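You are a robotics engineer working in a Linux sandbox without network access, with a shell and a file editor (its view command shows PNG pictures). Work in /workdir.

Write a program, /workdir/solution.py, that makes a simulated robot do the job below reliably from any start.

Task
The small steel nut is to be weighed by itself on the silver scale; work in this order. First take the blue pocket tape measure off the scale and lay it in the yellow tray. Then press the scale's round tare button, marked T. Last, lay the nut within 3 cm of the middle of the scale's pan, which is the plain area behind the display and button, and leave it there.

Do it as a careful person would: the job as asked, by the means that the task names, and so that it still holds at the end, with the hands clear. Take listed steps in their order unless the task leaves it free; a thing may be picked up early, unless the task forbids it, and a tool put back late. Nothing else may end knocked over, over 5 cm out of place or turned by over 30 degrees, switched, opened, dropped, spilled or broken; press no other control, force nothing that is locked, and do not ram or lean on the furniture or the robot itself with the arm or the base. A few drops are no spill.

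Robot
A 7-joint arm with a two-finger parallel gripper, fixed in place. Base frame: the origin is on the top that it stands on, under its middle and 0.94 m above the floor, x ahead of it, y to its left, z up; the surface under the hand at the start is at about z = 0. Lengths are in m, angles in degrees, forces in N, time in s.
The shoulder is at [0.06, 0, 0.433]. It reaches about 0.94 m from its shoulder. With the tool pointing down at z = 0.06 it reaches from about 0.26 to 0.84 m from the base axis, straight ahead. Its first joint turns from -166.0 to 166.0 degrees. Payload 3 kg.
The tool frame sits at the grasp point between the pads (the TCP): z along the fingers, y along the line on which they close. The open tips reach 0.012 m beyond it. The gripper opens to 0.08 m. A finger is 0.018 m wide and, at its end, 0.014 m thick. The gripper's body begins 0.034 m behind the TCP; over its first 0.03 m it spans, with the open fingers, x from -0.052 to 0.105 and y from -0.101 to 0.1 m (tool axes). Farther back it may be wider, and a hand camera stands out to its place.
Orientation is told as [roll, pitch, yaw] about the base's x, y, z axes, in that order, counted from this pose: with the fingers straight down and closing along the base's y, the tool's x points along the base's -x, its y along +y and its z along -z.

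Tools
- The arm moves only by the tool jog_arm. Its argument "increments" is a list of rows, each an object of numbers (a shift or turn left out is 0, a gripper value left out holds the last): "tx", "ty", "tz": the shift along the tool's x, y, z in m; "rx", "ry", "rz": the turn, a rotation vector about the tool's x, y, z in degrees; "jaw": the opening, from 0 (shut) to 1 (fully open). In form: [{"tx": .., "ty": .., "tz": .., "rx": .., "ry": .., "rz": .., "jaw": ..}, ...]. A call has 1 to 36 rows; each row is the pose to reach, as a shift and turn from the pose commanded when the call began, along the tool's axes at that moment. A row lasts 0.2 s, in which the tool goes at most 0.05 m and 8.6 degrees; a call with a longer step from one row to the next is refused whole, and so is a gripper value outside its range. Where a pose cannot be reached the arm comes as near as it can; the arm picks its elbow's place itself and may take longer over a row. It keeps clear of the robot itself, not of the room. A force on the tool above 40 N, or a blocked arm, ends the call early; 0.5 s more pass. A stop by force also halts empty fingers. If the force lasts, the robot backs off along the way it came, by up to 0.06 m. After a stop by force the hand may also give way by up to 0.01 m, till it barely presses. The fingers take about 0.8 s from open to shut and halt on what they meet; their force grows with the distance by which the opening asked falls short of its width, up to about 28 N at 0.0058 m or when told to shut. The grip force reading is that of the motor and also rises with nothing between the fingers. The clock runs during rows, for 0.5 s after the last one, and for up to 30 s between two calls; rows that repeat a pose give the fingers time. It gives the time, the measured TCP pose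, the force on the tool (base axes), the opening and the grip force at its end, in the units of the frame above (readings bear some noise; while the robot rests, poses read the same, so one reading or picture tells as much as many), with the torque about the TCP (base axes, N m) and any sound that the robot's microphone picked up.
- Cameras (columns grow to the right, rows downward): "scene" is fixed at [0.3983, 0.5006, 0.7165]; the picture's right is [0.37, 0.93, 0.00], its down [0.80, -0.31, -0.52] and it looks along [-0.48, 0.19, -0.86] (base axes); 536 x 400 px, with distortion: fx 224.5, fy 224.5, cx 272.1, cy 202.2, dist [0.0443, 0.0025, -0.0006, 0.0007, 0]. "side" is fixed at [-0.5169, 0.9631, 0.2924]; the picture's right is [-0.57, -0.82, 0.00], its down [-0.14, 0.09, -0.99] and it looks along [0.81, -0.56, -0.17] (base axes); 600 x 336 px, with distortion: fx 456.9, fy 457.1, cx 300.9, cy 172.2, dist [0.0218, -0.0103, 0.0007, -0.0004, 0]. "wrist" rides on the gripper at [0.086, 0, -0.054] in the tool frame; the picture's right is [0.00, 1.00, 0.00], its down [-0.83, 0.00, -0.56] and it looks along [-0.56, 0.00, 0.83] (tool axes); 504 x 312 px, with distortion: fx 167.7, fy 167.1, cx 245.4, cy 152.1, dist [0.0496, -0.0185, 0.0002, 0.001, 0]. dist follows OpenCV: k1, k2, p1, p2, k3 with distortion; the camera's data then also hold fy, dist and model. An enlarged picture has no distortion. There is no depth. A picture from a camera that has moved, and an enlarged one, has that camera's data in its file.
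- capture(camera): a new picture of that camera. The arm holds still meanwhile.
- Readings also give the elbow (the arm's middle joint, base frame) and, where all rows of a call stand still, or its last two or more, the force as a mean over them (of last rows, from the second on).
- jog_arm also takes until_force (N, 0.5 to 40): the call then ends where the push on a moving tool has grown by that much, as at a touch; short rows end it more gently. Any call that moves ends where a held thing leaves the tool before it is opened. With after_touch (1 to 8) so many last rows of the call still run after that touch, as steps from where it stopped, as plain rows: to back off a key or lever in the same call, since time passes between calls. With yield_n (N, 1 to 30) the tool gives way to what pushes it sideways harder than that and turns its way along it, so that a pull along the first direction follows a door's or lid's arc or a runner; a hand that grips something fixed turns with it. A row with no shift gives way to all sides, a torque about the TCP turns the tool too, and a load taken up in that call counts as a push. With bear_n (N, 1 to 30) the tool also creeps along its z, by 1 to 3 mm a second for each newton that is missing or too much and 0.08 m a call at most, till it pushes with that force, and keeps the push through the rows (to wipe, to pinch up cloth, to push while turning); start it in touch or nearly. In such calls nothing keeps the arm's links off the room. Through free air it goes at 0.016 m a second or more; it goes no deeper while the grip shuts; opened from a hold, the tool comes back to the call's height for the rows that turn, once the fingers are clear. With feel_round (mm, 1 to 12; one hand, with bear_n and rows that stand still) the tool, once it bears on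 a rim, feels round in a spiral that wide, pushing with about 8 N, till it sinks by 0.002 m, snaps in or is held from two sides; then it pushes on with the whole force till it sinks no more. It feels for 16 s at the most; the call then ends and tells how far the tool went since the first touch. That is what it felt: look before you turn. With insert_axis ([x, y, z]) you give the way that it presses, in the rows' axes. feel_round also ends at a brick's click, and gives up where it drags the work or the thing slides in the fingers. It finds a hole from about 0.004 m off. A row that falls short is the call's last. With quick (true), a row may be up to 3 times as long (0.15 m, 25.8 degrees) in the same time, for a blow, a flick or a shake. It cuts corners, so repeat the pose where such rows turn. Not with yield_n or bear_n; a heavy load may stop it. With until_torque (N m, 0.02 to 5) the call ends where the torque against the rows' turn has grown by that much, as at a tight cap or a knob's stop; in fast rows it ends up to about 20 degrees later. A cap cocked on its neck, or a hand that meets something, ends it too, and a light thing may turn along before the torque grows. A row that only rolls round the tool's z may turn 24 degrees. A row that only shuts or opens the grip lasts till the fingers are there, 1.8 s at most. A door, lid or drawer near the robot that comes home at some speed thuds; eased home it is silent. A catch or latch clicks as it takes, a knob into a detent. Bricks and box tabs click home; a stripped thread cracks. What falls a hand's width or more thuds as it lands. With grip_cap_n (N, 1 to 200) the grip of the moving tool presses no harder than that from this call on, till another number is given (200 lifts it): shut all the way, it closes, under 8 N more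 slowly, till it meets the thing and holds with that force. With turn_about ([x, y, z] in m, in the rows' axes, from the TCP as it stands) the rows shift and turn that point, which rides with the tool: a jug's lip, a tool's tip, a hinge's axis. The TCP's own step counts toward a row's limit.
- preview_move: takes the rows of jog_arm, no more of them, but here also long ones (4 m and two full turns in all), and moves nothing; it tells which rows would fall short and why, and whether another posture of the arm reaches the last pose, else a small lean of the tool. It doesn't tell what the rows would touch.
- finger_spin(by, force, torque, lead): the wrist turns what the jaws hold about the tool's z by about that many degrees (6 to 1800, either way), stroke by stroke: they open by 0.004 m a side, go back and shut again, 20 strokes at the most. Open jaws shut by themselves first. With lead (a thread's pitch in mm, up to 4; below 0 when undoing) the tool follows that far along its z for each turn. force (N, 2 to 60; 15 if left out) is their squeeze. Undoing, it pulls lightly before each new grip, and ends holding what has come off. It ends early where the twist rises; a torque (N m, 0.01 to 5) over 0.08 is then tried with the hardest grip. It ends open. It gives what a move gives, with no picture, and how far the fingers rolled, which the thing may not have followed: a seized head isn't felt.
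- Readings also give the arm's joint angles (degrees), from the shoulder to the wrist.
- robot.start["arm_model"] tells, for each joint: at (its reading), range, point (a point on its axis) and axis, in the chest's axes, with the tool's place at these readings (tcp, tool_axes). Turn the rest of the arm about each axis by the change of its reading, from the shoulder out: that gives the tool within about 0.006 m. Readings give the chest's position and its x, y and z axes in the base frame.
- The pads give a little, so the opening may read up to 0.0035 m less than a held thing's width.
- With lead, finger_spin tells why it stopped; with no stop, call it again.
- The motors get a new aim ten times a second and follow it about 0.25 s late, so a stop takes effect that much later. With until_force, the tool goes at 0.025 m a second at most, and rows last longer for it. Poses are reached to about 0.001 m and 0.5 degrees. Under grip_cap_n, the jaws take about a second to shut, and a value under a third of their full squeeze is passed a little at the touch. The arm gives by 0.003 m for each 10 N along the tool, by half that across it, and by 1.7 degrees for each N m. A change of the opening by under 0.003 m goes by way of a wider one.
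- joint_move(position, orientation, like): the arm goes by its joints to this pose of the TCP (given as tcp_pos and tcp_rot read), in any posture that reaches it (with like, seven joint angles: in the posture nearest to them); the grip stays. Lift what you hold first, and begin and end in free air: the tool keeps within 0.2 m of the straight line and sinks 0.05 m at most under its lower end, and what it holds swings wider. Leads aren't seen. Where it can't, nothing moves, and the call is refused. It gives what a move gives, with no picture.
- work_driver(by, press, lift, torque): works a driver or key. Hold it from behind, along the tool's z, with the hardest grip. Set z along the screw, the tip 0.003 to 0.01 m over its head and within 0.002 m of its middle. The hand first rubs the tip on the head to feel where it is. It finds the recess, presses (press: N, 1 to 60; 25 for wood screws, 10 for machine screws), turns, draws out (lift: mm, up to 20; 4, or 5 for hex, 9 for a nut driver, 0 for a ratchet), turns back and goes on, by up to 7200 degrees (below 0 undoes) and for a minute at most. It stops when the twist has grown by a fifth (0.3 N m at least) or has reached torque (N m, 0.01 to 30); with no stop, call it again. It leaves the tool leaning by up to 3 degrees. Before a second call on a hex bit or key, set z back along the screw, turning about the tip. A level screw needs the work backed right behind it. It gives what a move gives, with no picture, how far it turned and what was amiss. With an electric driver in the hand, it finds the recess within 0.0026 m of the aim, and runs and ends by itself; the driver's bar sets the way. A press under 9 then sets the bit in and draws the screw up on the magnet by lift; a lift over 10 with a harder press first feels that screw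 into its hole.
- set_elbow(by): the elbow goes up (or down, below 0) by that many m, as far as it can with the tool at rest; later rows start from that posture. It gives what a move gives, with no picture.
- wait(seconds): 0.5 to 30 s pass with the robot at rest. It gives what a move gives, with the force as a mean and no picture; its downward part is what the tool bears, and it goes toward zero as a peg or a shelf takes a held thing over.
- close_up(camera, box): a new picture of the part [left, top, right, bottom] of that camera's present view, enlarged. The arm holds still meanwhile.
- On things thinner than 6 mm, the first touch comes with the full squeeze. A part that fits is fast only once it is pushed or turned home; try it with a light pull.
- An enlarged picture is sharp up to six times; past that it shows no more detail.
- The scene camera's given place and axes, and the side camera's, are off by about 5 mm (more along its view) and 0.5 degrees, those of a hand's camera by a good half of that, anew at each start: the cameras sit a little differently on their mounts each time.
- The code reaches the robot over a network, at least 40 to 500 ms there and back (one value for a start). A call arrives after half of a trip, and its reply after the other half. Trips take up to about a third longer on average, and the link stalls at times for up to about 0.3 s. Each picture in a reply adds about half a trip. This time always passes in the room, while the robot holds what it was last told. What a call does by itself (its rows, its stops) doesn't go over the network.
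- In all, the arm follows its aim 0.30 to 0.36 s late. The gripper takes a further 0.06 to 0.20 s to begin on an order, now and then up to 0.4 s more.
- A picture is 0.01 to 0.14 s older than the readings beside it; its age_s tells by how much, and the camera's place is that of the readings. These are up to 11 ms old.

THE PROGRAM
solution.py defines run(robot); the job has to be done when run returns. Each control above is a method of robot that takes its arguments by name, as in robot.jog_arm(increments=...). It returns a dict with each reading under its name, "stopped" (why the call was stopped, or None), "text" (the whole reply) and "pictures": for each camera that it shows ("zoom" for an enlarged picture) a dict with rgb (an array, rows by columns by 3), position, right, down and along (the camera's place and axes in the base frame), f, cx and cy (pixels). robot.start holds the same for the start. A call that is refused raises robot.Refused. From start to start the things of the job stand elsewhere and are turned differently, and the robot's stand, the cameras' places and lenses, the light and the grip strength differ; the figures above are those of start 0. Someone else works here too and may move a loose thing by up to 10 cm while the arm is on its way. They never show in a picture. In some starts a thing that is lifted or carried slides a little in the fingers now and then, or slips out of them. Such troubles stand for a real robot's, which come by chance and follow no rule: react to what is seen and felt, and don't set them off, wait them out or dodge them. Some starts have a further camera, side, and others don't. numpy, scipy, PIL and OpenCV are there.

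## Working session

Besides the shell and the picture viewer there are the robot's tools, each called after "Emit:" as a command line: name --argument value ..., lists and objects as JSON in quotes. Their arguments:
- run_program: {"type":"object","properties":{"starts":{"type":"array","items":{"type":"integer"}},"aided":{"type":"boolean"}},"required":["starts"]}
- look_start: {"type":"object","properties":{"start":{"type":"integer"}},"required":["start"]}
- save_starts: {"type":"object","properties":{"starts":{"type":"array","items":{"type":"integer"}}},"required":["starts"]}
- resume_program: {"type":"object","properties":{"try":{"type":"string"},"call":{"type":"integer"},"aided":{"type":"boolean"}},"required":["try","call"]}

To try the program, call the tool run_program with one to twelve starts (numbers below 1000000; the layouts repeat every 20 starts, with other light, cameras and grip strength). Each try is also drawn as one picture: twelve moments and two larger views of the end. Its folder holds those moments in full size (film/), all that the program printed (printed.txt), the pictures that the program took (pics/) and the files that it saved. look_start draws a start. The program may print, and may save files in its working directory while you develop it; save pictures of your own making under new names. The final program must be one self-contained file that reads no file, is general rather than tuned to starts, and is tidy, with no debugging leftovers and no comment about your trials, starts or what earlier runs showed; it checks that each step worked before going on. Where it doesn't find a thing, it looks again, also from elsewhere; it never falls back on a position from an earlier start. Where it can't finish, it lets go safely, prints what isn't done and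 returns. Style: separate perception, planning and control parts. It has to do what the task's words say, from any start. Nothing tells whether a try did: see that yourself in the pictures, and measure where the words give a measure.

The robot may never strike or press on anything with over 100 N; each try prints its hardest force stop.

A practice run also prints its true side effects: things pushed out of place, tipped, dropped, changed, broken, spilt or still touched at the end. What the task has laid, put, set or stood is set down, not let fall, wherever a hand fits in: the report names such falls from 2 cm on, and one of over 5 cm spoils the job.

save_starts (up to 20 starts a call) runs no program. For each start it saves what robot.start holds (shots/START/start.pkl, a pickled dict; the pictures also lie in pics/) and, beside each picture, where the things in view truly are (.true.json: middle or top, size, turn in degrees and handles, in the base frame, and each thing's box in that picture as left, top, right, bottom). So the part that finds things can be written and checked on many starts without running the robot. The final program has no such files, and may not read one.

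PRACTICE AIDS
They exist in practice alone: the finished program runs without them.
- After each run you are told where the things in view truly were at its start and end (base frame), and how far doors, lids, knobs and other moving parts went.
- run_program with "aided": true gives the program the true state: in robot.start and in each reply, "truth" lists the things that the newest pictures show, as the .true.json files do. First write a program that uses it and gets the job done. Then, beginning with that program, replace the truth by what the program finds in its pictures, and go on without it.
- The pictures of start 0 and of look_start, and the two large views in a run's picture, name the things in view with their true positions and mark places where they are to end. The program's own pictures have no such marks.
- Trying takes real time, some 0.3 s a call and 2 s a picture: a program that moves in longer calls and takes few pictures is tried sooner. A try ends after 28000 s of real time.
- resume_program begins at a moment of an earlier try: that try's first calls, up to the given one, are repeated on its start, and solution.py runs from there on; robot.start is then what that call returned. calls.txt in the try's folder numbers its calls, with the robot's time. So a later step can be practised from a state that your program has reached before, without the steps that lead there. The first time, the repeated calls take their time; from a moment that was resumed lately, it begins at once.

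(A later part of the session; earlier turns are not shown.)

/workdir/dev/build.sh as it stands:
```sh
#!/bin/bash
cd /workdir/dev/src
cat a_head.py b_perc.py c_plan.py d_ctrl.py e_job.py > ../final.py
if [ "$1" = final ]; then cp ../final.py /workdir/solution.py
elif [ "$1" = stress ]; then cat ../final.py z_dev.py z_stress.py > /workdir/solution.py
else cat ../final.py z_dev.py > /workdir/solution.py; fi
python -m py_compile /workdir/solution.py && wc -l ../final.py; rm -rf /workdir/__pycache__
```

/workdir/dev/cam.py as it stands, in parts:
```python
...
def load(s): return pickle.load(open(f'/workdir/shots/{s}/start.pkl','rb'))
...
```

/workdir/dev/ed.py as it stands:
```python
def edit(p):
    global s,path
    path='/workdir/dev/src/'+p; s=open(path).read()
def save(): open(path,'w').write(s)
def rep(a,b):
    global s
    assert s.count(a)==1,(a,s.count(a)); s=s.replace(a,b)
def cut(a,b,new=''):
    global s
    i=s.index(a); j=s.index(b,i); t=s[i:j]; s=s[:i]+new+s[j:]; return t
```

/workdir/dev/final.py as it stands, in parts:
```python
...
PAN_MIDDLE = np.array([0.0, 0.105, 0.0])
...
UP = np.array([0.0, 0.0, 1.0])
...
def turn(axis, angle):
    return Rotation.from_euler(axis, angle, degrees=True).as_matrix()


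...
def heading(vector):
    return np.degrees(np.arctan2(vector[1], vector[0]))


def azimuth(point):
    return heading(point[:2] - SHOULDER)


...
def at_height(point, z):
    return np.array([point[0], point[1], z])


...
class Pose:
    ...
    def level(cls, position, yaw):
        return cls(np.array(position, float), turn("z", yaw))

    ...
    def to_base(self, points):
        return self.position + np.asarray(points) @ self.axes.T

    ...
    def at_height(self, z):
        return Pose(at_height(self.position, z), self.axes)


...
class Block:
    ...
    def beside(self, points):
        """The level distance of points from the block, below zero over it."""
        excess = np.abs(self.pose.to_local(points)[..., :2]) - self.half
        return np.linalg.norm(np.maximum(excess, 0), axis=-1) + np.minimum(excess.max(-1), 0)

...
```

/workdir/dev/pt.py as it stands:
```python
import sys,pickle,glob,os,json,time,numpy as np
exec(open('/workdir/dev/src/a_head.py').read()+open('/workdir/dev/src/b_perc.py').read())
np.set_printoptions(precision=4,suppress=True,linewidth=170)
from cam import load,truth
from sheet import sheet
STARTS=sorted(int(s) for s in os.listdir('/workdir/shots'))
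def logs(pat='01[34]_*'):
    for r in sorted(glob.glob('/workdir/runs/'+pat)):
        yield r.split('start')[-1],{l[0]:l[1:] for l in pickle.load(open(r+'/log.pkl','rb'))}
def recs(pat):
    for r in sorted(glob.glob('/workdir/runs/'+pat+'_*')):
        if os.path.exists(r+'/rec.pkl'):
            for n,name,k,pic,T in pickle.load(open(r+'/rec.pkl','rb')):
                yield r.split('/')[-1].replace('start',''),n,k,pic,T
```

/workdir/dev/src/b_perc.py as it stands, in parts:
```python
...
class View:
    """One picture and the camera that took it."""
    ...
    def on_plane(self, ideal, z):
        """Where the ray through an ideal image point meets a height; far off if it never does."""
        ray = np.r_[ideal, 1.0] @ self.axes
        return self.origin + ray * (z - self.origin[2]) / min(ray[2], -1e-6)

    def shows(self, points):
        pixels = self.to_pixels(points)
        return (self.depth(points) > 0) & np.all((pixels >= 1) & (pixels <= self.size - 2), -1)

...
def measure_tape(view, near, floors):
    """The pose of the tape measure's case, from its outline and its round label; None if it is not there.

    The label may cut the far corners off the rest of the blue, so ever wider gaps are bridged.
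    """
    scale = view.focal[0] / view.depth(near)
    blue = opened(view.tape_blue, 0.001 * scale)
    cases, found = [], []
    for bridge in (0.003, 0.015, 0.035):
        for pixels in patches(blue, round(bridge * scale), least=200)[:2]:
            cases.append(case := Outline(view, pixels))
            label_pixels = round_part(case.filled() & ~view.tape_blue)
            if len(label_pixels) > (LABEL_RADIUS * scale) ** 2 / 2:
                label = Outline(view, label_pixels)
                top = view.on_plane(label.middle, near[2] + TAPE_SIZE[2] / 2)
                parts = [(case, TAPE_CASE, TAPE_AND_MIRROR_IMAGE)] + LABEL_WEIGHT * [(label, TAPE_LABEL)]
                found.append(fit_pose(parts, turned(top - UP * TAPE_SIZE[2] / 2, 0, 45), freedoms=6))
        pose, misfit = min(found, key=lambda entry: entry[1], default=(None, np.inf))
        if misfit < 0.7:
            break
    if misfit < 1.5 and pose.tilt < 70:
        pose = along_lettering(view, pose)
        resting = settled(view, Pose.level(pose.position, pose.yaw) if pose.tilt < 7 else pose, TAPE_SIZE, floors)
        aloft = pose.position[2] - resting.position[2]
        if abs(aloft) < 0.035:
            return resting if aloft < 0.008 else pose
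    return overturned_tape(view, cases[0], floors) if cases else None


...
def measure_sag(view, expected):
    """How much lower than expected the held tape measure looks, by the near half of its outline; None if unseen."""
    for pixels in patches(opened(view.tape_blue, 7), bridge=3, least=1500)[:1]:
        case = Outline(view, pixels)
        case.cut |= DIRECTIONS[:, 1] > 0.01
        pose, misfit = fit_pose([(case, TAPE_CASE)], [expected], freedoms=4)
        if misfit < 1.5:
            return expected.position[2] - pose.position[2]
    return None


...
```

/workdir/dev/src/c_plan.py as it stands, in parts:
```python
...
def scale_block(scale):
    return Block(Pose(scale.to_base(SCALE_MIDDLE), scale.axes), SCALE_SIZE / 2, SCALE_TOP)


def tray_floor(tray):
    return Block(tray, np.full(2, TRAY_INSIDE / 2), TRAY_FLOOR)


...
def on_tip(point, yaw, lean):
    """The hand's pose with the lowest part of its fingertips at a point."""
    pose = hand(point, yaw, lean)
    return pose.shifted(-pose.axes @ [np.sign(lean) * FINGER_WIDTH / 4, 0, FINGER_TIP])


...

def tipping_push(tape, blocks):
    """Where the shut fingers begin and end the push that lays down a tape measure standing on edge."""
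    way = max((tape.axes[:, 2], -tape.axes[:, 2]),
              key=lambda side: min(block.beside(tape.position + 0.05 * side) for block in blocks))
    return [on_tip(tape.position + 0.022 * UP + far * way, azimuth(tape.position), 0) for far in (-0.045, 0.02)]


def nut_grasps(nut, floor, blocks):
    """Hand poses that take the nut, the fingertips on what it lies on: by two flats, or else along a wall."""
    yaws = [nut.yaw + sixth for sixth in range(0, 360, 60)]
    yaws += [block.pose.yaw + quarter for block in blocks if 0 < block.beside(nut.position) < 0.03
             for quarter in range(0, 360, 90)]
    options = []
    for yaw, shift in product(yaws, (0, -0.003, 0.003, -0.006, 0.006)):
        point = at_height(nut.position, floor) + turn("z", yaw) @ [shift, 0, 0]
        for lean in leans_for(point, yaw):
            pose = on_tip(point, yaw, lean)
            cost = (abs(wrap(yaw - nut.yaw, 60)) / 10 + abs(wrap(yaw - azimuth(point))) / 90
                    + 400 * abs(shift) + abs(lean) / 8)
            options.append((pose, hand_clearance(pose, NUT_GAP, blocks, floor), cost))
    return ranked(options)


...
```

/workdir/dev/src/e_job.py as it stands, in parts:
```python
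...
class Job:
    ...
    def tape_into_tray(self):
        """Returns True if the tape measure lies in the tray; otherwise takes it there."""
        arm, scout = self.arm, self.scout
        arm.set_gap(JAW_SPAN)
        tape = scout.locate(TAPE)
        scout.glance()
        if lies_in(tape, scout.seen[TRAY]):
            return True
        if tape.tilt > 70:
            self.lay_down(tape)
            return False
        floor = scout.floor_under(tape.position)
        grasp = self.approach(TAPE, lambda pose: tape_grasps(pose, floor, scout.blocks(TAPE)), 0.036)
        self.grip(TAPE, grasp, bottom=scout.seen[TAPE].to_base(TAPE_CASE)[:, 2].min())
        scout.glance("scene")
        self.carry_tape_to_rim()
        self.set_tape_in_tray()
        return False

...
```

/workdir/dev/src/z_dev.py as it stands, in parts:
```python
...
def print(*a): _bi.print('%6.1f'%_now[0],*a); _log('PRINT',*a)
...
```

Emit:
run_program --starts '[177,178,179,180,182,183]' --aided true

```text
start 177: the program ran to its end; ended at 280 s after 193 calls; force stops 0; side effects: none; picture: runs/022_start177/film.png
truly, at the start (base frame, m): pocket tape measure middle [0.37, 0.643, 0.034], turned -135.0 degrees; yellow to test tray top [0.13, 0.338, 0.002], turned 55.0 degrees; parts scale tare button middle [0.261, 0.68, 0.019], slid to -0.0 (shut 0.0, open 0.002); nut middle [0.198, 0.622, 0.004], turned -135.0 degrees; parts scale pan top [0.373, 0.645, 0.018], turned -135.0 degrees; paper towel roll middle [0.41, 0.204, 0.105], turned -135.0 degrees; work glove middle [0.378, 0.43, 0.011]; yellow tray middle [0.13, 0.338, 0.018], turned 55.0 degrees; parts scale middle [0.36, 0.658, 0.009], turned -135.0 degrees; laptop lead middle [0.593, 0.321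, 0.005]
truly, at the end (base frame, m): pocket tape measure middle [0.123, 0.332, 0.02], turned -135.0 degrees; yellow to test tray top [0.13, 0.338, 0.002], turned 55.0 degrees; parts scale tare button middle [0.261, 0.68, 0.019], slid to -0.0 (shut 0.0, open 0.002); nut middle [0.373, 0.643, 0.022], turned 124.0 degrees; parts scale pan top [0.373, 0.645, 0.018], turned -135.0 degrees; yellow tray middle [0.13, 0.338, 0.018], turned 55.0 degrees; paper towel roll middle [0.41, 0.204, 0.105], turned -135.0 degrees; work glove middle [0.378, 0.43, 0.011]; parts scale middle [0.36, 0.658, 0.009], turned -135.0 degrees
truly, parts that move: parts scale tare button slides from 0 (shut) to 2 (open) mm: -0 at the start, -0 to 2 on the way, -0 at the end; laptop lid turns from 0 (shut) to 125 (open) degrees: 96 at the start, 96 to 96 on the way, 96 at the end
  53.4 Trying again to lay the tape measure in the tray: the tape measure slipped out of the fingers.
 227.3 Trying again to lay the nut on the middle of the pan: the nut slipped out of the fingers.
 273.8 Done: the tape measure is in the tray, the scale is tared, and the nut lies on its pan.
 279.6 calls 193 pics 80 previews 13 real 382 cpu 23

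start 178: the program ran to its end; ended at 194 s after 144 calls; force stops 0; side effects: none; picture: runs/022_start178/film.png
truly, at the start (base frame, m): pocket tape measure middle [0.37, 0.714, 0.034], turned -135.0 degrees; yellow to test tray top [0.076, 0.572, 0.002], turned 99.0 degrees; parts scale tare button middle [0.261, 0.75, 0.019], slid to -0.0 (shut 0.0, open 0.002); nut middle [0.198, 0.693, 0.004], turned -135.0 degrees; parts scale pan top [0.373, 0.716, 0.018], turned -135.0 degrees; work glove middle [0.378, 0.501, 0.011]; yellow tray middle [0.076, 0.572, 0.018], turned 99.0 degrees; paper towel roll middle [0.41, 0.275, 0.105], turned -135.0 degrees; parts scale middle [0.36, 0.729, 0.009], turned -135.0 degrees
truly, at the end (base frame, m): pocket tape measure middle [0.101, 0.584, 0.02], turned -174.0 degrees; yellow to test tray top [0.076, 0.572, 0.002], turned 98.0 degrees; parts scale tare button middle [0.261, 0.75, 0.019], slid to -0.0 (shut 0.0, open 0.002); nut middle [0.371, 0.712, 0.022], turned -173.0 degrees; parts scale pan top [0.373, 0.716, 0.018], turned -135.0 degrees; yellow tray middle [0.076, 0.572, 0.018], turned 98.0 degrees; work glove middle [0.378, 0.501, 0.011]; parts scale middle [0.36, 0.729, 0.009], turned -135.0 degrees; paper towel roll middle [0.41, 0.275, 0.105], turned -135.0 degrees
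truly, parts that move: parts scale tare button slides from 0 (shut) to 2 (open) mm: -0 at the start, -0 to 2 on the way, -0 at the end; laptop lid turns from 0 (shut) to 125 (open) degrees: 96 at the start, 96 to 96 on the way, 96 at the end
  49.6 Trying again to lay the tape measure in the tray: the tape measure slipped out of the fingers.
  86.5 Trying again to lay the tape measure in the tray: the tape measure slipped out of the fingers.
 146.9 Trying again to lay the nut on the middle of the pan: the nut slipped out of the fingers.
 188.1 Done: the tape measure is in the tray, the scale is tared, and the nut lies on its pan.
 194.3 calls 144 pics 50 previews 12 real 280 cpu 13

start 179: the program ran to its end; ended at 201 s after 119 calls; force stops 0; side effects: none; picture: runs/022_start179/film.png
truly, at the start (base frame, m): pocket tape measure middle [0.717, 0.193, 0.034], turned 180.0 degrees; yellow to test tray top [0.318, 0.289, 0.002], turned 11.0 degrees; parts scale tare button middle [0.665, 0.296, 0.019], slid to -0.0 (shut 0.0, open 0.002); nut middle [0.58, 0.3, 0.004], turned 180.0 degrees; parts scale pan top [0.72, 0.192, 0.018], turned 180.0 degrees; yellow tray middle [0.318, 0.289, 0.018], turned 11.0 degrees
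truly, at the end (base frame, m): pocket tape measure middle [0.497, 0.277, 0.039], turned 32.0 degrees; yellow to test tray top [0.318, 0.289, 0.002], turned 11.0 degrees; parts scale tare button middle [0.665, 0.296, 0.019], slid to -0.0 (shut 0.0, open 0.002); nut middle [0.58, 0.3, 0.004], turned 180.0 degrees; parts scale pan top [0.72, 0.192, 0.018], turned 180.0 degrees; yellow tray middle [0.318, 0.289, 0.018], turned 11.0 degrees; parts scale middle [0.72, 0.21, 0.009], turned 180.0 degrees; work glove middle [0.572, 0.036, 0.011]
truly, parts that move: parts scale tare button slides from 0 (shut) to 2 (open) mm: -0 at the start, -0 to -0 on the way, -0 at the end; laptop lid turns from 0 (shut) to 125 (open) degrees: 96 at the start, 96 to 96 on the way, 96 at the end
  58.4 Trying again to lay the tape measure in the tray: the tape measure slipped out of the fingers.
 196.3 Stopped: too many attempts. Not done: lay the tape measure in the tray; press the tare button; lay the nut on the middle of the pan; check that the tape measure is still in the tray.
 200.5 calls 119 pics 37 previews 3 real 256 cpu 14

start 180: the program ran to its end; ended at 212 s after 144 calls; force stops 0; side effects: none; picture: runs/022_start180/film.png
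truly, at the start (base frame, m): pocket tape measure middle [0.335, 0.679, 0.034], turned -135.0 degrees; yellow to test tray top [0.044, 0.46, 0.002], turned -53.0 degrees; parts scale tare button middle [0.225, 0.715, 0.019], slid to -0.0 (shut 0.0, open 0.002); nut middle [0.163, 0.658, 0.004], turned -135.0 degrees; parts scale pan top [0.338, 0.68, 0.018], turned -135.0 degrees; paper towel roll middle [0.375, 0.24, 0.105], turned -135.0 degrees; long cardboard box middle [0.541, 0.173, 0.068], turned -143.0 degrees; laptop lead middle [0.558, 0.357, 0.005]; work glove middle [0.343, 0.465, 0.011]; right monitor screen middle [0.705, 0.128, 0.402], turned to 2.9 degrees (shut -4.0, open 14.0); laptop power supply middle [0.255, 0.057, 0.014], turned -135.0 degrees; right monitor middle [0.72, 0.109, 0.172], turned -142.0 degrees
truly, at the end (base frame, m): pocket tape measure middle [0.042, 0.458, 0.02], turned -144.0 degrees; yellow to test tray top [0.043, 0.459, 0.002], turned -53.0 degrees; parts scale tare button middle [0.225, 0.715, 0.019], slid to -0.0 (shut 0.0, open 0.002); nut middle [0.337, 0.682, 0.022], turned 68.0 degrees; parts scale pan top [0.338, 0.68, 0.018], turned -135.0 degrees; yellow tray middle [0.043, 0.459, 0.018], turned -53.0 degrees; work glove middle [0.343, 0.465, 0.011]; paper towel roll middle [0.375, 0.24, 0.105], turned -135.0 degrees; parts scale middle [0.325, 0.693, 0.009], turned -135.0 degrees
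truly, parts that move: parts scale tare button slides from 0 (shut) to 2 (open) mm: -0 at the start, -0 to 2 on the way, -0 at the end; right monitor screen turns from -4 (shut) to 14 (open) degrees: 2.9 at the start, 2.9 to 2.9 on the way, 2.9 at the end; laptop lid turns from 0 (shut) to 125 (open) degrees: 96 at the start, 96 to 96 on the way, 96 at the end
  59.3 Trying again to lay the tape measure in the tray: the tape measure slipped out of the fingers.
 160.7 Trying again to lay the nut on the middle of the pan: the nut slipped out of the fingers.
 205.8 Done: the tape measure is in the tray, the scale is tared, and the nut lies on its pan.
 212.4 calls 144 pics 49 previews 12 real 299 cpu 14

start 182: the program ran to its end; ended at 275 s after 159 calls; force stops 0; side effects: none; picture: runs/022_start182/film.png
truly, at the start (base frame, m): pocket tape measure middle [0.441, 0.643, 0.034], turned -135.0 degrees; yellow to test tray top [0.156, 0.557, 0.002], turned 130.0 degrees; parts scale tare button middle [0.331, 0.68, 0.019], slid to -0.0 (shut 0.0, open 0.002); nut middle [0.269, 0.622, 0.004], turned -135.0 degrees; parts scale pan top [0.444, 0.645, 0.018], turned -135.0 degrees; yellow tray middle [0.156, 0.557, 0.018], turned 130.0 degrees; work glove middle [0.449, 0.43, 0.011]; parts scale middle [0.431, 0.658, 0.009], turned -135.0 degrees
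truly, at the end (base frame, m): pocket tape measure middle [0.266, 0.605, 0.041], turned -135.0 degrees; yellow to test tray top [0.156, 0.556, 0.002], turned 130.0 degrees; parts scale tare button middle [0.331, 0.68, 0.019], slid to -0.0 (shut 0.0, open 0.002); nut middle [0.279, 0.634, 0.004], turned -139.0 degrees; parts scale pan top [0.444, 0.645, 0.018], turned -135.0 degrees; yellow tray middle [0.156, 0.556, 0.018], turned 130.0 degrees; work glove middle [0.449, 0.43, 0.011]; paper towel roll middle [0.481, 0.204, 0.105], turned -135.0 degrees
truly, parts that move: parts scale tare button slides from 0 (shut) to 2 (open) mm: -0 at the start, -0 to -0 on the way, -0 at the end; pull-out desk tray slides from 0 (shut) to 250 (open) mm: 0 at the start, 0 to 0 on the way, 0 at the end; laptop lid turns from 0 (shut) to 125 (open) degrees: 96 at the start, 96 to 96 on the way, 96 at the end
  58.6 Trying again to lay the tape measure in the tray: the tape measure slipped out of the fingers.
 176.7 Trying again to lay the tape measure in the tray: the fingers met something on the way down.
 270.0 Stopped: the tape measure is nowhere to be seen. Not done: lay the tape measure in the tray; press the tare button; lay the nut on the middle of the pan; check that the tape measure is still in the tray.
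 275.0 calls 159 pics 97 previews 4 real 427 cpu 65

start 183: the program ran to its end; ended at 222 s after 173 calls; force stops 0; side effects: none; picture: runs/022_start183/film.png
truly, at the start (base frame, m): pocket tape measure middle [0.405, 0.608, 0.034], turned -135.0 degrees; yellow to test tray top [0.159, 0.292, 0.002], turned 79.0 degrees; parts scale tare button middle [0.296, 0.644, 0.019], slid to -0.0 (shut 0.0, open 0.002); nut middle [0.233, 0.587, 0.004], turned -135.0 degrees; parts scale pan top [0.408, 0.61, 0.018], turned -135.0 degrees; paper towel roll middle [0.445, 0.169, 0.105], turned -135.0 degrees; work glove middle [0.414, 0.395, 0.011]; yellow tray middle [0.159, 0.292, 0.018], turned 79.0 degrees; laptop lead middle [0.628, 0.286, 0.005]; parts scale middle [0.396, 0.622, 0.009], turned -135.0 degrees; long cardboard box middle [0.612, 0.103, 0.068], turned -143.0 degrees
truly, at the end (base frame, m): pocket tape measure middle [0.149, 0.289, 0.02], turned -156.0 degrees; yellow to test tray top [0.158, 0.29, 0.002], turned 79.0 degrees; parts scale tare button middle [0.296, 0.644, 0.019], slid to -0.0 (shut 0.0, open 0.002); nut middle [0.409, 0.611, 0.022], turned 149.0 degrees; parts scale pan top [0.408, 0.61, 0.018], turned -135.0 degrees; yellow tray middle [0.158, 0.29, 0.018], turned 79.0 degrees; paper towel roll middle [0.445, 0.169, 0.105], turned -135.0 degrees; work glove middle [0.414, 0.395, 0.011]; laptop power supply middle [0.325, -0.014, 0.014], turned -135.0 degrees
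truly, parts that move: parts scale tare button slides from 0 (shut) to 2 (open) mm: -0 at the start, -0 to 2 on the way, -0 at the end; laptop lid turns from 0 (shut) to 125 (open) degrees: 96 at the start, 96 to 96 on the way, 96 at the end
  39.4 Trying again to lay the tape measure in the tray: the tape measure slipped out of the fingers.
  74.1 Trying again to lay the tape measure in the tray: the tape measure slipped out of the fingers.
 169.6 Trying again to lay the nut on the middle of the pan: the nut slipped out of the fingers.
 216.4 Done: the tape measure is in the tray, the scale is tared, and the nut lies on its pan.
 222.3 calls 173 pics 54 previews 23 real 325 cpu 12
```

```bash
cd /workdir; grep -n "PRINT" runs/022_start179/log.txt; sed -n '/slipped/,$p' runs/022_start179/log.txt | cut -c1-200 | head -70
```

```text
61:  58.4 PRINT Trying again to lay the tape measure in the tray: the tape measure slipped out of the fingers.
169: 196.3 PRINT Stopped: too many attempts. Not done: lay the tape measure in the tray; press the tare button; lay the nut on the middle of the pan; check that the tape measure is still in the tray.
173: 200.5 PRINT calls 119 pics 37 previews 3 real 256 cpu 14
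  58.4 PRINT Trying again to lay the tape measure in the tray: the tape measure slipped out of the fingers.
  59.9 38 jog_arm 3 {}  [0.4108, 0.2637, 0.1261] [-0.4, 0.2, 0.0] F [-0.12, -0.04, 0.14] gap 0.0001   
  61.6 39 jog_arm 1 {} {'jaw': 1.0} [0.4108, 0.2637, 0.1259] [-0.4, 0.2, 0.0] F [0.04, -0.12, 0.05] gap 0.08   
  62.7 40 jog_arm 1 {} {'jaw': 1.0} [0.4108, 0.2637, 0.1259] [-0.4, 0.2, 0.0] F [0.06, 0.23, -0.13] gap 0.08   
  65.4 41 jog_arm 9 {}  [0.4108, 0.2614, 0.1217] [-0.1, 0.0, 36.7] F [-0.13, 0.17, -0.09] gap 0.08   
  65.4 42 close_up {'camera': 'wrist', 'box': [151, 85, 344, 204]}
  65.4       measure_tape [0.4578 0.2671 0.0328] yaw 93.7 tilt 90.0 err [ 0.7 -1.  -6.2] 88.7 truetilt 90
  68.0 43 jog_arm 6 {}  [0.4583, 0.2677, 0.1216] [0.2, -0.1, 34.1] F [0.11, -0.1, -0.15] gap 0.08   
  68.0 44 close_up {'camera': 'wrist', 'box': [149, 83, 343, 203]}
  68.0       measure_tape [0.4572 0.2672 0.0328] yaw -86.3 tilt 90.0 err [ 0.2 -0.9 -6.2] 88.7 truetilt 90
  68.0 45 capture {'camera': 'wrist'}
  68.0       measure_scale [0.7127 0.1888 0.018 ] yaw -179.9 tilt 0.0 err [ 7.3  3.2 -0. ] 0.1 truetilt None
  68.0       measure_tray [0.3175 0.2847 0.    ] yaw 11.6 tilt 0.0 err [-1.3 -4.1 -2. ] 0.6 truetilt None
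  70.9 46 jog_arm 1 {} {'jaw': 0.0} [0.4583, 0.2677, 0.1215] [0.2, -0.1, 34.1] F [-0.2, 0.14, -0.06] gap 0.0001   
  73.5 47 jog_arm 9 {}  [0.4126, 0.2638, 0.0656] [0.2, -0.2, 34.1] F [0.09, 0.05, -0.3] gap 0.0001   
  78.2 48 jog_arm 19 {'until_force': 5}  [0.4778, 0.2679, 0.0675] [-0.1, 0.3, 33.6] F [-0.05, -0.22, -0.21] gap 0.0001   
  80.0 49 jog_arm 5 {}  [0.4766, 0.2695, 0.125] [-0.1, 0.2, 33.6] F [-0.3, -0.07, 0.26] gap 0.0001   
  81.9 50 jog_arm 1 {} {'jaw': 1.0} [0.4766, 0.2695, 0.1248] [-0.1, 0.3, 33.6] F [0.16, -0.03, -0.05] gap 0.08   
  83.0 51 jog_arm 1 {} {'jaw': 1.0} [0.4766, 0.2695, 0.1249] [-0.1, 0.2, 33.6] F [-0.04, 0.06, -0.15] gap 0.08   
  84.4 52 jog_arm 3 {}  [0.4771, 0.2679, 0.1229] [-0.1, 0.3, 33.1] F [0.15, 0.1, -0.16] gap 0.08   
  84.4 53 close_up {'camera': 'wrist', 'box': [159, 81, 335, 190]}
  84.4       measure_tape [0.4999 0.2769 0.0328] yaw -57.1 tilt 90.0 err [-1.2 -1.7 -6.2] 89.9 truetilt 90
  86.6 54 jog_arm 3 {}  [0.499, 0.2771, 0.121] [-0.2, -0.5, 32.1] F [0.5, 0.12, -0.04] gap 0.08   
  86.6 55 close_up {'camera': 'wrist', 'box': [149, 84, 343, 204]}
  86.6       measure_tape [0.5003 0.2771 0.0328] yaw -57.4 tilt 90.0 err [-0.8 -1.7 -6.2] 89.6 truetilt 90
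  86.6 56 capture {'camera': 'wrist'}
  86.6       measure_scale [0.708  0.1871 0.018 ] yaw 176.8 tilt 0.0 err [12.   4.9 -0. ] -3.2 truetilt None
  86.6       measure_tray None
  89.8 57 jog_arm 1 {} {'jaw': 0.0} [0.499, 0.2771, 0.1211] [-0.2, -0.5, 32.1] F [0.38, -0.16, 0.27] gap 0.0003   
  92.5 58 jog_arm 9 {}  [0.4628, 0.2533, 0.0672] [0.3, 0.2, 32.1] F [0.06, -0.04, -0.1] gap 0.0003   
  97.2 59 jog_arm 19 {'until_force': 5}  [0.5167, 0.2865, 0.0677] [-0.1, -0.1, 32.1] F [0.01, 0.31, 0.25] gap 0.0003   
  99.1 60 jog_arm 5 {}  [0.5175, 0.2875, 0.125] [-0.1, -0.1, 32.1] F [-0.56, -0.37, -0.04] gap 0.0003   
 100.9 61 jog_arm 1 {} {'jaw': 1.0} [0.5175, 0.2875, 0.1248] [-0.1, -0.1, 32.1] F [0.05, -0.08, -0.15] gap 0.0804   
 102.0 62 jog_arm 1 {} {'jaw': 1.0} [0.5175, 0.2875, 0.1248] [-0.1, -0.1, 32.1] F [0.1, -0.11, -0.12] gap 0.0804   
 103.5 63 jog_arm 3 {}  [0.5174, 0.2876, 0.1216] [-0.1, -0.1, 32.1] F [0.18, 0.18, -0.23] gap 0.0804   
 103.5 64 close_up {'camera': 'wrist', 'box': [158, 80, 336, 190]}
 103.5       measure_tape [0.5372 0.3005 0.0328] yaw -56.9 tilt 90.0 err [-0.7 -1.3 -6.2] -89.9 truetilt 90
 105.6 65 jog_arm 3 {}  [0.5362, 0.3005, 0.1226] [-0.1, -0.1, 32.1] F [0.08, 0.12, -0.54] gap 0.0804   
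 105.6 66 close_up {'camera': 'wrist', 'box': [150, 85, 342, 203]}
 105.6       measure_tape [0.5371 0.3008 0.0328] yaw 122.5 tilt 90.0 err [-0.6 -1.  -6.2] 89.5 truetilt 90
 105.6 67 capture {'camera': 'wrist'}
 105.6       measure_scale None
 105.6       measure_tray None
 108.7 68 jog_arm 1 {} {'jaw': 0.0} [0.5367, 0.3011, 0.1228] [0.2, 0.2, 32.1] F [-0.23, 0.21, 0.07] gap 0.0   
 111.4 69 jog_arm 9 {}  [0.5747, 0.3225, 0.0656] [-0.2, -0.1, 32.6] F [0.09, 0.3, -0.29] gap 0.0   
 116.0 70 jog_arm 19 {'until_force': 5}  [0.5202, 0.2917, 0.0675] [0.2, 0.2, 32.1] F [-0.01, -0.43, -0.07] gap 0.0   
 117.9 71 jog_arm 5 {}  [0.5191, 0.293, 0.1243] [0.2, 0.2, 32.1] F [-0.4, -0.02, -0.22] gap 0.0   
 119.5 72 jog_arm 1 {} {'jaw': 1.0} [0.5191, 0.293, 0.1241] [0.2, 0.2, 32.1] F [0.09, 0.09, 0.2] gap 0.0801   
 120.7 73 jog_arm 1 {} {'jaw': 1.0} [0.5191, 0.293, 0.1241] [0.2, 0.2, 32.1] F [0.07, 0.05, 0.03] gap 0.0801   
 122.1 74 jog_arm 3 {}  [0.5205, 0.29, 0.123] [-0.2, -0.1, 32.1] F [0.47, -0.16, -0.1] gap 0.0801   
 122.1 75 close_up {'camera': 'wrist', 'box': [159, 80, 335, 189]}
 122.1       measure_tape [0.4991 0.2771 0.0328] yaw 121.8 tilt 90.0 err [-0.9 -1.7 -6.2] 88.8 truetilt 90
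 125.1 76 jog_arm 3 {}  [0.4992, 0.277, 0.1212] [-0.2, -0.1, 32.1] F [-0.66, -0.26, 0.11] gap 0.0801   
 125.1 77 close_up {'camera': 'wrist', 'box': [150, 84, 343, 204]}
 125.1       measure_tape [0.4991 0.2771 0.0328] yaw -58.0 tilt 90.0 err [-1.  -1.7 -6.2] 89.0 truetilt 90
 125.1 78 capture {'camera': 'wrist'}
 125.1       measure_scale [0.708  0.1861 0.018 ] yaw 176.8 tilt 0.0 err [12.   5.9 -0. ] -3.2 truetilt None
 125.1       measure_tray None
 128.5 79 jog_arm 1 {} {'jaw': 0.0} [0.4992, 0.277, 0.1211] [-0.2, -0.1, 32.1] F [0.04, -0.03, -0.16] gap 0.0   
 131.2 80 jog_arm 9 {}  [0.4615, 0.2512, 0.0671] [0.2, 0.2, 32.6] F [0.42, 0.32, -0.64] gap 0.0   
 135.9 81 jog_arm 19 {'until_force': 5}  [0.5158, 0.2881, 0.0669] [0.2, 0.2, 32.1] F [-0.4, -0.25, 0.26] gap 0.0   
 137.8 82 jog_arm 5 {}  [0.5162, 0.2879, 0.124] [0.2, 0.0, 32.1] F [-0.19, -0.17, 0.32] gap 0.0   
 139.4 83 jog_arm 1 {} {'jaw': 1.0} [0.5162, 0.2879, 0.1239] [0.1, 0.0, 32.1] F [0.05, -0.12, 0.07] gap 0.0802   
 140.5 84 jog_arm 1 {} {'jaw': 1.0} [0.5162, 0.2879, 0.1239] [0.2, 0.0, 32.1] F [-0.12, -0.1, 0.41] gap 0.0802   
 142.0 85 jog_arm 3 {}  [0.5161, 0.2877, 0.1218] [-0.2, -0.3, 32.1] F [0.01, -0.5, 0.05] gap 0.0802   
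 142.0 86 close_up {'camera': 'wrist', 'box': [158, 80, 335, 190]}
 142.0       measure_tape [0.5362 0.3    0.0328] yaw -57.0 tilt 90.0 err [-0.9 -1.8 -6.2] -90.0 truetilt 90
 144.1 87 jog_arm 3 {}  [0.5352, 0.3012, 0.1235] [0.2, 0.0, 32.6] F [0.23, 0.11, -0.06] gap 0.0802   
 144.1 88 close_up {'camera': 'wrist', 'box': [149, 84, 340, 202]}
 144.1       measure_tape [0.5361 0.2999 0.0328] yaw -57.8 tilt 90.0 err [-1.  -1.8 -6.2] 89.2 truetilt 90
```

```bash
cd /workdir; sed -n '/slipped/,$p' runs/022_start182/log.txt | grep -v "measure_scale\|measure_tray" | cut -c1-170 | head -130
```

```text
  58.6 PRINT Trying again to lay the tape measure in the tray: the tape measure slipped out of the fingers.
  60.1 39 jog_arm 3 {}  [0.2466, 0.5855, 0.1254] [-0.1, 0.1, 45.5] F [-0.19, -0.46, 0.05] gap 0.0   
  62.1 40 jog_arm 1 {} {'jaw': 1.0} [0.2466, 0.5855, 0.1253] [-0.1, 0.1, 45.5] F [0.04, -0.04, 0.07] gap 0.0793   
  63.2 41 jog_arm 1 {} {'jaw': 1.0} [0.2466, 0.5855, 0.1253] [-0.1, 0.1, 45.5] F [-0.02, -0.01, -0.01] gap 0.0793   
  65.8 42 jog_arm 8 {}  [0.2475, 0.584, 0.1223] [0.1, 0.1, 72.4] F [0.01, 0.09, 0.04] gap 0.0793   
  65.8 43 close_up {'camera': 'wrist', 'box': [150, 86, 342, 204]}
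  65.8       measure_tape None
  65.8 44 capture {'camera': 'wrist'}
  65.8 45 close_up {'camera': 'wrist', 'box': [152, 122, 321, 227]}
  65.8       measure_tape None
  72.7 46 jog_arm 12 {}  [0.2466, 0.5856, 0.1219] [0.1, -0.2, 132.3] F [-0.08, 0.03, 0.24] gap 0.0793   
  72.7 47 close_up {'camera': 'wrist', 'box': [148, 85, 341, 204]}
  72.7       measure_tape None
  72.7 48 capture {'camera': 'wrist'}
  72.7 49 close_up {'camera': 'wrist', 'box': [127, 92, 315, 209]}
  72.7       measure_tape None
  81.4 50 jog_arm 19 {}  [0.2461, 0.5856, 0.1219] [0.2, -0.3, 12.4] F [-0.14, 0.09, -0.22] gap 0.0793   
  81.4 51 close_up {'camera': 'wrist', 'box': [147, 84, 340, 204]}
  81.4       measure_tape None
  81.4 52 capture {'camera': 'wrist'}
  81.4 53 close_up {'camera': 'wrist', 'box': [170, 121, 340, 227]}
  81.4       measure_tape None
  90.1 54 jog_arm 22 {}  [0.2461, 0.5855, 0.1259] [0.0, 0.1, 160.8] F [-0.22, -0.06, 0.05] gap 0.0793   
  92.4 55 jog_arm 7 {}  [0.246, 0.585, 0.1214] [0.2, -0.2, -167.4] F [-0.12, 0.2, 0.21] gap 0.0793   
  92.4 56 close_up {'camera': 'wrist', 'box': [147, 84, 340, 204]}
  92.4       measure_tape [0.2657 0.6059 0.0378] yaw 35.2 tilt 68.9 err [-0.5 -0.9 -3.2] -9.8 truetilt 71
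  95.1 57 jog_arm 3 {}  [0.2665, 0.6059, 0.122] [0.0, 0.0, -168.5] F [0.56, 0.59, 0.09] gap 0.0793   
  95.1 58 close_up {'camera': 'wrist', 'box': [146, 87, 342, 208]}
  95.1       measure_tape [0.2643 0.606  0.036 ] yaw 45.5 tilt 69.9 err [ 0.5 -1.9 -5. ] 0.5 truetilt 71
  95.1 59 capture {'camera': 'wrist'}
  95.1 60 preview_move every row is in reach
 102.5 61 jog_arm 23 {}  [0.264, 0.6063, 0.1217] [0.2, 0.0, 45.3] F [0.28, 0.13, 0.05] gap 0.0793   
 102.5 62 close_up {'camera': 'wrist', 'box': [146, 86, 341, 207]}
 102.5       measure_tape None
 102.5 63 capture {'camera': 'wrist'}
 102.5 64 close_up {'camera': 'wrist', 'box': [151, 97, 337, 212]}
 102.5       measure_tape None
 110.0 65 jog_arm 12 {}  [0.2645, 0.606, 0.1221] [-0.1, 0.1, 105.4] F [0.02, 0.4, -0.12] gap 0.0793   
 110.0 66 close_up {'camera': 'wrist', 'box': [147, 86, 342, 207]}
 110.0       measure_tape None
 110.0 67 capture {'camera': 'wrist'}
 110.0 68 close_up {'camera': 'wrist', 'box': [155, 92, 343, 208]}
 110.0       measure_tape None
 110.0 69 close_up {'camera': 'wrist', 'box': [176, 190, 304, 270]}
 110.0       measure_tape None
 120.9 70 jog_arm 19 {}  [0.2641, 0.6055, 0.1219] [0.3, 0.1, -14.0] F [0.39, 0.1, 0.16] gap 0.0793   
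 120.9 71 close_up {'camera': 'wrist', 'box': [147, 86, 342, 207]}
 120.9       measure_tape None
 120.9 72 capture {'camera': 'wrist'}
 120.9 73 close_up {'camera': 'wrist', 'box': [145, 92, 334, 208]}
 120.9       measure_tape None
 128.1 74 jog_arm 22 {}  [0.2635, 0.6061, 0.1254] [-0.1, 0.3, 133.8] F [0.15, 0.41, -0.3] gap 0.0793   
 130.4 75 jog_arm 7 {}  [0.2647, 0.6063, 0.1217] [0.4, -0.1, 165.7] F [-0.11, 0.0, -0.09] gap 0.0793   
 130.4 76 close_up {'camera': 'wrist', 'box': [146, 86, 342, 207]}
 130.4       measure_tape [0.2649 0.6062 0.0367] yaw 40.4 tilt 69.5 err [-0.1 -1.6 -4.3] -4.6 truetilt 71
 136.9 77 jog_arm 22 {}  [0.2647, 0.6057, 0.0743] [0.3, -0.2, 45.8] F [0.47, 0.26, -0.25] gap 0.0793   
 136.9 78 close_up {'camera': 'wrist', 'box': [115, 101, 373, 260]}
 136.9       measure_tape None
 140.3 79 jog_arm 4 {}  [0.2661, 0.6067, 0.1233] [0.1, 0.3, 45.3] F [-0.11, -0.21, 0.09] gap 0.0793   
 140.3 80 close_up {'camera': 'wrist', 'box': [147, 85, 342, 206]}
 140.3       measure_tape None
 140.3 81 capture {'camera': 'wrist'}
 140.3 82 close_up {'camera': 'wrist', 'box': [150, 94, 336, 209]}
 140.3       measure_tape None
 147.2 83 jog_arm 12 {}  [0.2636, 0.6057, 0.1216] [-0.2, 0.1, 105.5] F [0.2, -0.06, -0.37] gap 0.0793   
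 147.2 84 close_up {'camera': 'wrist', 'box': [145, 86, 341, 208]}
 147.2       measure_tape None
 147.2 85 capture {'camera': 'wrist'}
 147.2 86 close_up {'camera': 'wrist', 'box': [154, 94, 342, 210]}
 147.2       measure_tape None
 156.8 87 jog_arm 19 {}  [0.2653, 0.6069, 0.1217] [0.2, 0.1, -14.2] F [-0.06, -0.24, -0.04] gap 0.0793   
 156.8 88 close_up {'camera': 'wrist', 'box': [145, 86, 341, 207]}
 156.8       measure_tape None
 156.8 89 capture {'camera': 'wrist'}
 156.8 90 close_up {'camera': 'wrist', 'box': [143, 90, 333, 207]}
 156.8       measure_tape None
 163.8 91 jog_arm 22 {}  [0.2649, 0.6061, 0.1251] [0.2, 0.1, 134.1] F [-0.16, 0.4, 0.16] gap 0.0793   
 166.2 92 jog_arm 7 {}  [0.2648, 0.607, 0.1225] [0.1, 0.3, 165.6] F [0.14, -0.01, -0.19] gap 0.0793   
 166.2 93 close_up {'camera': 'wrist', 'box': [147, 86, 343, 207]}
 166.2       measure_tape [0.2649 0.6059 0.0366] yaw 41.0 tilt 69.5 err [ 0.1 -1.5 -4.4] -4.0 truetilt 71
 172.6 94 jog_arm 22 {}  [0.265, 0.6058, 0.0754] [0.2, 0.0, 45.6] F [0.0, 0.01, -0.37] gap 0.0793   
 176.7 95 jog_arm 21 {'until_force': 5}  [0.2647, 0.6066, 0.0459] [0.5, -0.2, 45.6] F [0.8, 0.3, -0.2] gap 0.0793 stopped in row 17: the force on the tool changed by as m
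 176.7 PRINT Trying again to lay the tape measure in the tray: the fingers met something on the way down.
 177.8 96 jog_arm 1 {} {'jaw': 1.0} [0.2645, 0.6058, 0.0463] [-0.1, 0.1, 45.6] F [0.28, -0.28, 0.17] gap 0.0793   
 179.9 97 jog_arm 6 {}  [0.2641, 0.6051, 0.1248] [-0.2, 0.1, 45.6] F [-0.08, -0.38, 0.1] gap 0.0793   
 181.1 98 jog_arm 1 {} {'jaw': 1.0} [0.2641, 0.6051, 0.1246] [-0.2, 0.1, 45.6] F [0.06, 0.15, 0.33] gap 0.0793   
 182.2 99 jog_arm 1 {} {'jaw': 1.0} [0.2641, 0.6051, 0.1246] [-0.2, 0.1, 45.6] F [-0.17, -0.16, -0.28] gap 0.0793   
 184.8 100 jog_arm 8 {}  [0.2657, 0.6066, 0.1225] [-0.2, -0.3, 71.1] F [-0.03, -0.11, 0.14] gap 0.0793   
 184.8 101 close_up {'camera': 'wrist', 'box': [147, 84, 343, 206]}
 184.8       measure_tape None
 184.8 102 capture {'camera': 'wrist'}
 184.8 103 close_up {'camera': 'wrist', 'box': [156, 94, 342, 209]}
 184.8       measure_tape None
 192.0 104 jog_arm 12 {}  [0.2653, 0.6057, 0.1213] [0.4, 0.1, 131.1] F [-0.08, -0.06, -0.27] gap 0.0793   
 192.0 105 close_up {'camera': 'wrist', 'box': [146, 86, 342, 208]}
 192.0       measure_tape None
 192.0 106 capture {'camera': 'wrist'}
 192.0 107 close_up {'camera': 'wrist', 'box': [153, 89, 343, 207]}
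 192.0       measure_tape None
 198.9 108 jog_arm 19 {}  [0.2645, 0.6056, 0.1224] [0.4, 0.1, 11.7] F [0.22, -0.4, -0.06] gap 0.0793   
 198.9 109 close_up {'camera': 'wrist', 'box': [146, 86, 342, 207]}
 198.9       measure_tape None
 198.9 110 capture {'camera': 'wrist'}
 198.9 111 close_up {'camera': 'wrist', 'box': [148, 101, 330, 214]}
 198.9       measure_tape None
 207.2 112 jog_arm 22 {}  [0.2649, 0.6065, 0.1249] [-0.1, 0.3, 160.0] F [-0.09, 0.21, -0.04] gap 0.0793   
 209.5 113 jog_arm 7 {}  [0.2647, 0.6059, 0.1223] [0.2, -0.1, -168.6] F [-0.17, -0.16, 0.08] gap 0.0793   
 209.5 114 close_up {'camera': 'wrist', 'box': [146, 85, 342, 206]}
 209.5       measure_tape None
 209.5 115 capture {'camera': 'wrist'}
 209.5 116 close_up {'camera': 'wrist', 'box': [149, 90, 338, 207]}
 209.5       measure_tape None
 209.5 117 close_up {'camera': 'wrist', 'box': [0, 0, 293, 182]}
 209.5       measure_tape [0.2643 0.6062 0.036 ] yaw 44.8 tilt 69.8 err [ 0.3 -2.  -5. ] -0.2 truetilt 71
 215.7 118 jog_arm 3 {}  [0.2636, 0.6063, 0.1223] [0.2, -0.1, -168.6] F [0.23, 0.03, -0.18] gap 0.0793   
 215.7 119 close_up {'camera': 'wrist', 'box': [146, 84, 342, 206]}
 215.7       measure_tape None
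 215.7 120 capture {'camera': 'wrist'}
 215.7 121 close_up {'camera': 'wrist', 'box': [149, 89, 339, 206]}
 215.7       measure_tape None
 215.7 122 close_up {'camera': 'wrist', 'box': [0, 28, 228, 169]}
 215.7       measure_tape None
 226.1 123 jog_arm 25 {}  [0.2014, 0.416, 0.3581] [0.1, -0.5, 71.4] F [-0.3, -0.27, -0.11] gap 0.0793   
 226.1 124 capture {'camera': 'wrist'}
 226.1 125 close_up {'camera': 'wrist', 'box': [264, 167, 348, 219]}
 226.1       measure_tape None
 226.1 126 close_up {'camera': 'wrist', 'box': [253, 159, 337, 211]}
 226.1       measure_tape None
 226.1 127 close_up {'camera': 'wrist', 'box': [200, 141, 284, 193]}
 226.1       measure_tape None
```

```bash
cd /workdir/dev; cat > e32.py <<'EOF'
exec(open('ed.py').read())
edit('b_perc.py')
rep("    if misfit < 1.5 and pose.tilt < 70:\n","    if misfit < 1.5:\n")
save()
edit('c_plan.py')
cut("def tipping_push(","def nut_grasps(",'''def tipping_push(tape, blocks):
    """Where the shut fingers begin and end the rising push that lays down a tape measure standing on edge."""
    across = turn("z", heading(tape.axes[:, 2]))[:, 0]
    way = max((across, -across), key=lambda side: min(block.beside(tape.position + 0.05 * side) for block in blocks))
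    return [on_tip(tape.position + far * way + rise * UP, azimuth(tape.position), 0)
            for far, rise in ((-0.042, 0.008), (0.018, 0.048))]


''')
save()
edit('e_job.py')
rep("if tape.tilt > 70:","if tape.tilt > 55:")
save()
EOF
python e32.py && ./build.sh stress
cat > t19.py <<'EOF'
from pt import *
exec(open('/workdir/dev/src/c_plan.py').read())
from multiprocessing import Pool
jobs=[]
for run in sys.argv[1:]:
  for r in sorted(glob.glob('/workdir/runs/%s*'%run)):
    rec={x[0]:x for x in pickle.load(open(r+'/rec.pkl','rb'))}
    L=open(r+'/log.txt').read().split('\n'); seen=set()
    for i,l in enumerate(L):
        if 'measure_tape' in l and 'close_up' in L[i-1]:
            n=int(L[i-1].split()[1]); _,_,k,pic,T=rec[n]; t=T['pocket tape measure']; c=np.array(t['centre'])
            old='None' in l.split('truetilt')[0]
            v=View(pic); inview=v.shows(c[None]).all()
            if not old and t['tilt']==0 and inview: continue
            key=(k['camera'],tuple(np.array(k['box'])//10),tuple(v.origin.round(2)))
            if key in seen: continue
            seen.add(key); jobs.append((r[-12:],n,k,pic,T))
def job(a):
    r,n,k,pic,T=a; t=T['pocket tape measure']; c=np.array(t['centre']); v=View(pic); inview=v.shows(c[None]).all()
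    ty,pn=T['yellow to test tray'],T['parts scale pan']; p=Pose.level(pn['top'],pn['yaw'])
    floors=[tray_floor(Pose.level(at_height(ty['top'],0),ty['yaw'])),scale_block(Pose(p.to_base(-PAN_MIDDLE),p.axes))]
    m=measure_tape(v,v.on_plane([0,0],0.033),floors)
    return r,n,k['camera'][0],inview,t['tilt'],(np.linalg.norm(m.position-c)*1000,m.tilt) if m else None
import collections
S=collections.defaultdict(list)
with Pool(2) as P:
    for r,n,cam,inview,tilt,m in P.map(job,jobs,4):
        if m and (m[0]>13 or abs(m[1]-min(tilt,180-tilt))>8): print('BAD',r,n,cam,inview,tilt,np.round(m))
        if inview: S[r,tilt].append(bool(m))
for k,v in S.items(): print(k,sum(v),len(v))
EOF
timeout 560 python t19.py 020 021 022
```

```text
1301 ../final.py
('020_start174', 0) 0 1
('021_start177', 90) 4 6
('021_start179', 90) 5 7
('021_start180', 23) 4 5
('021_start182', 33) 18 30
('021_start183', 25) 4 5
('022_start177', 0) 0 16
('022_start179', 90) 9 9
('022_start180', 23) 4 5
('022_start182', 71) 6 34
```

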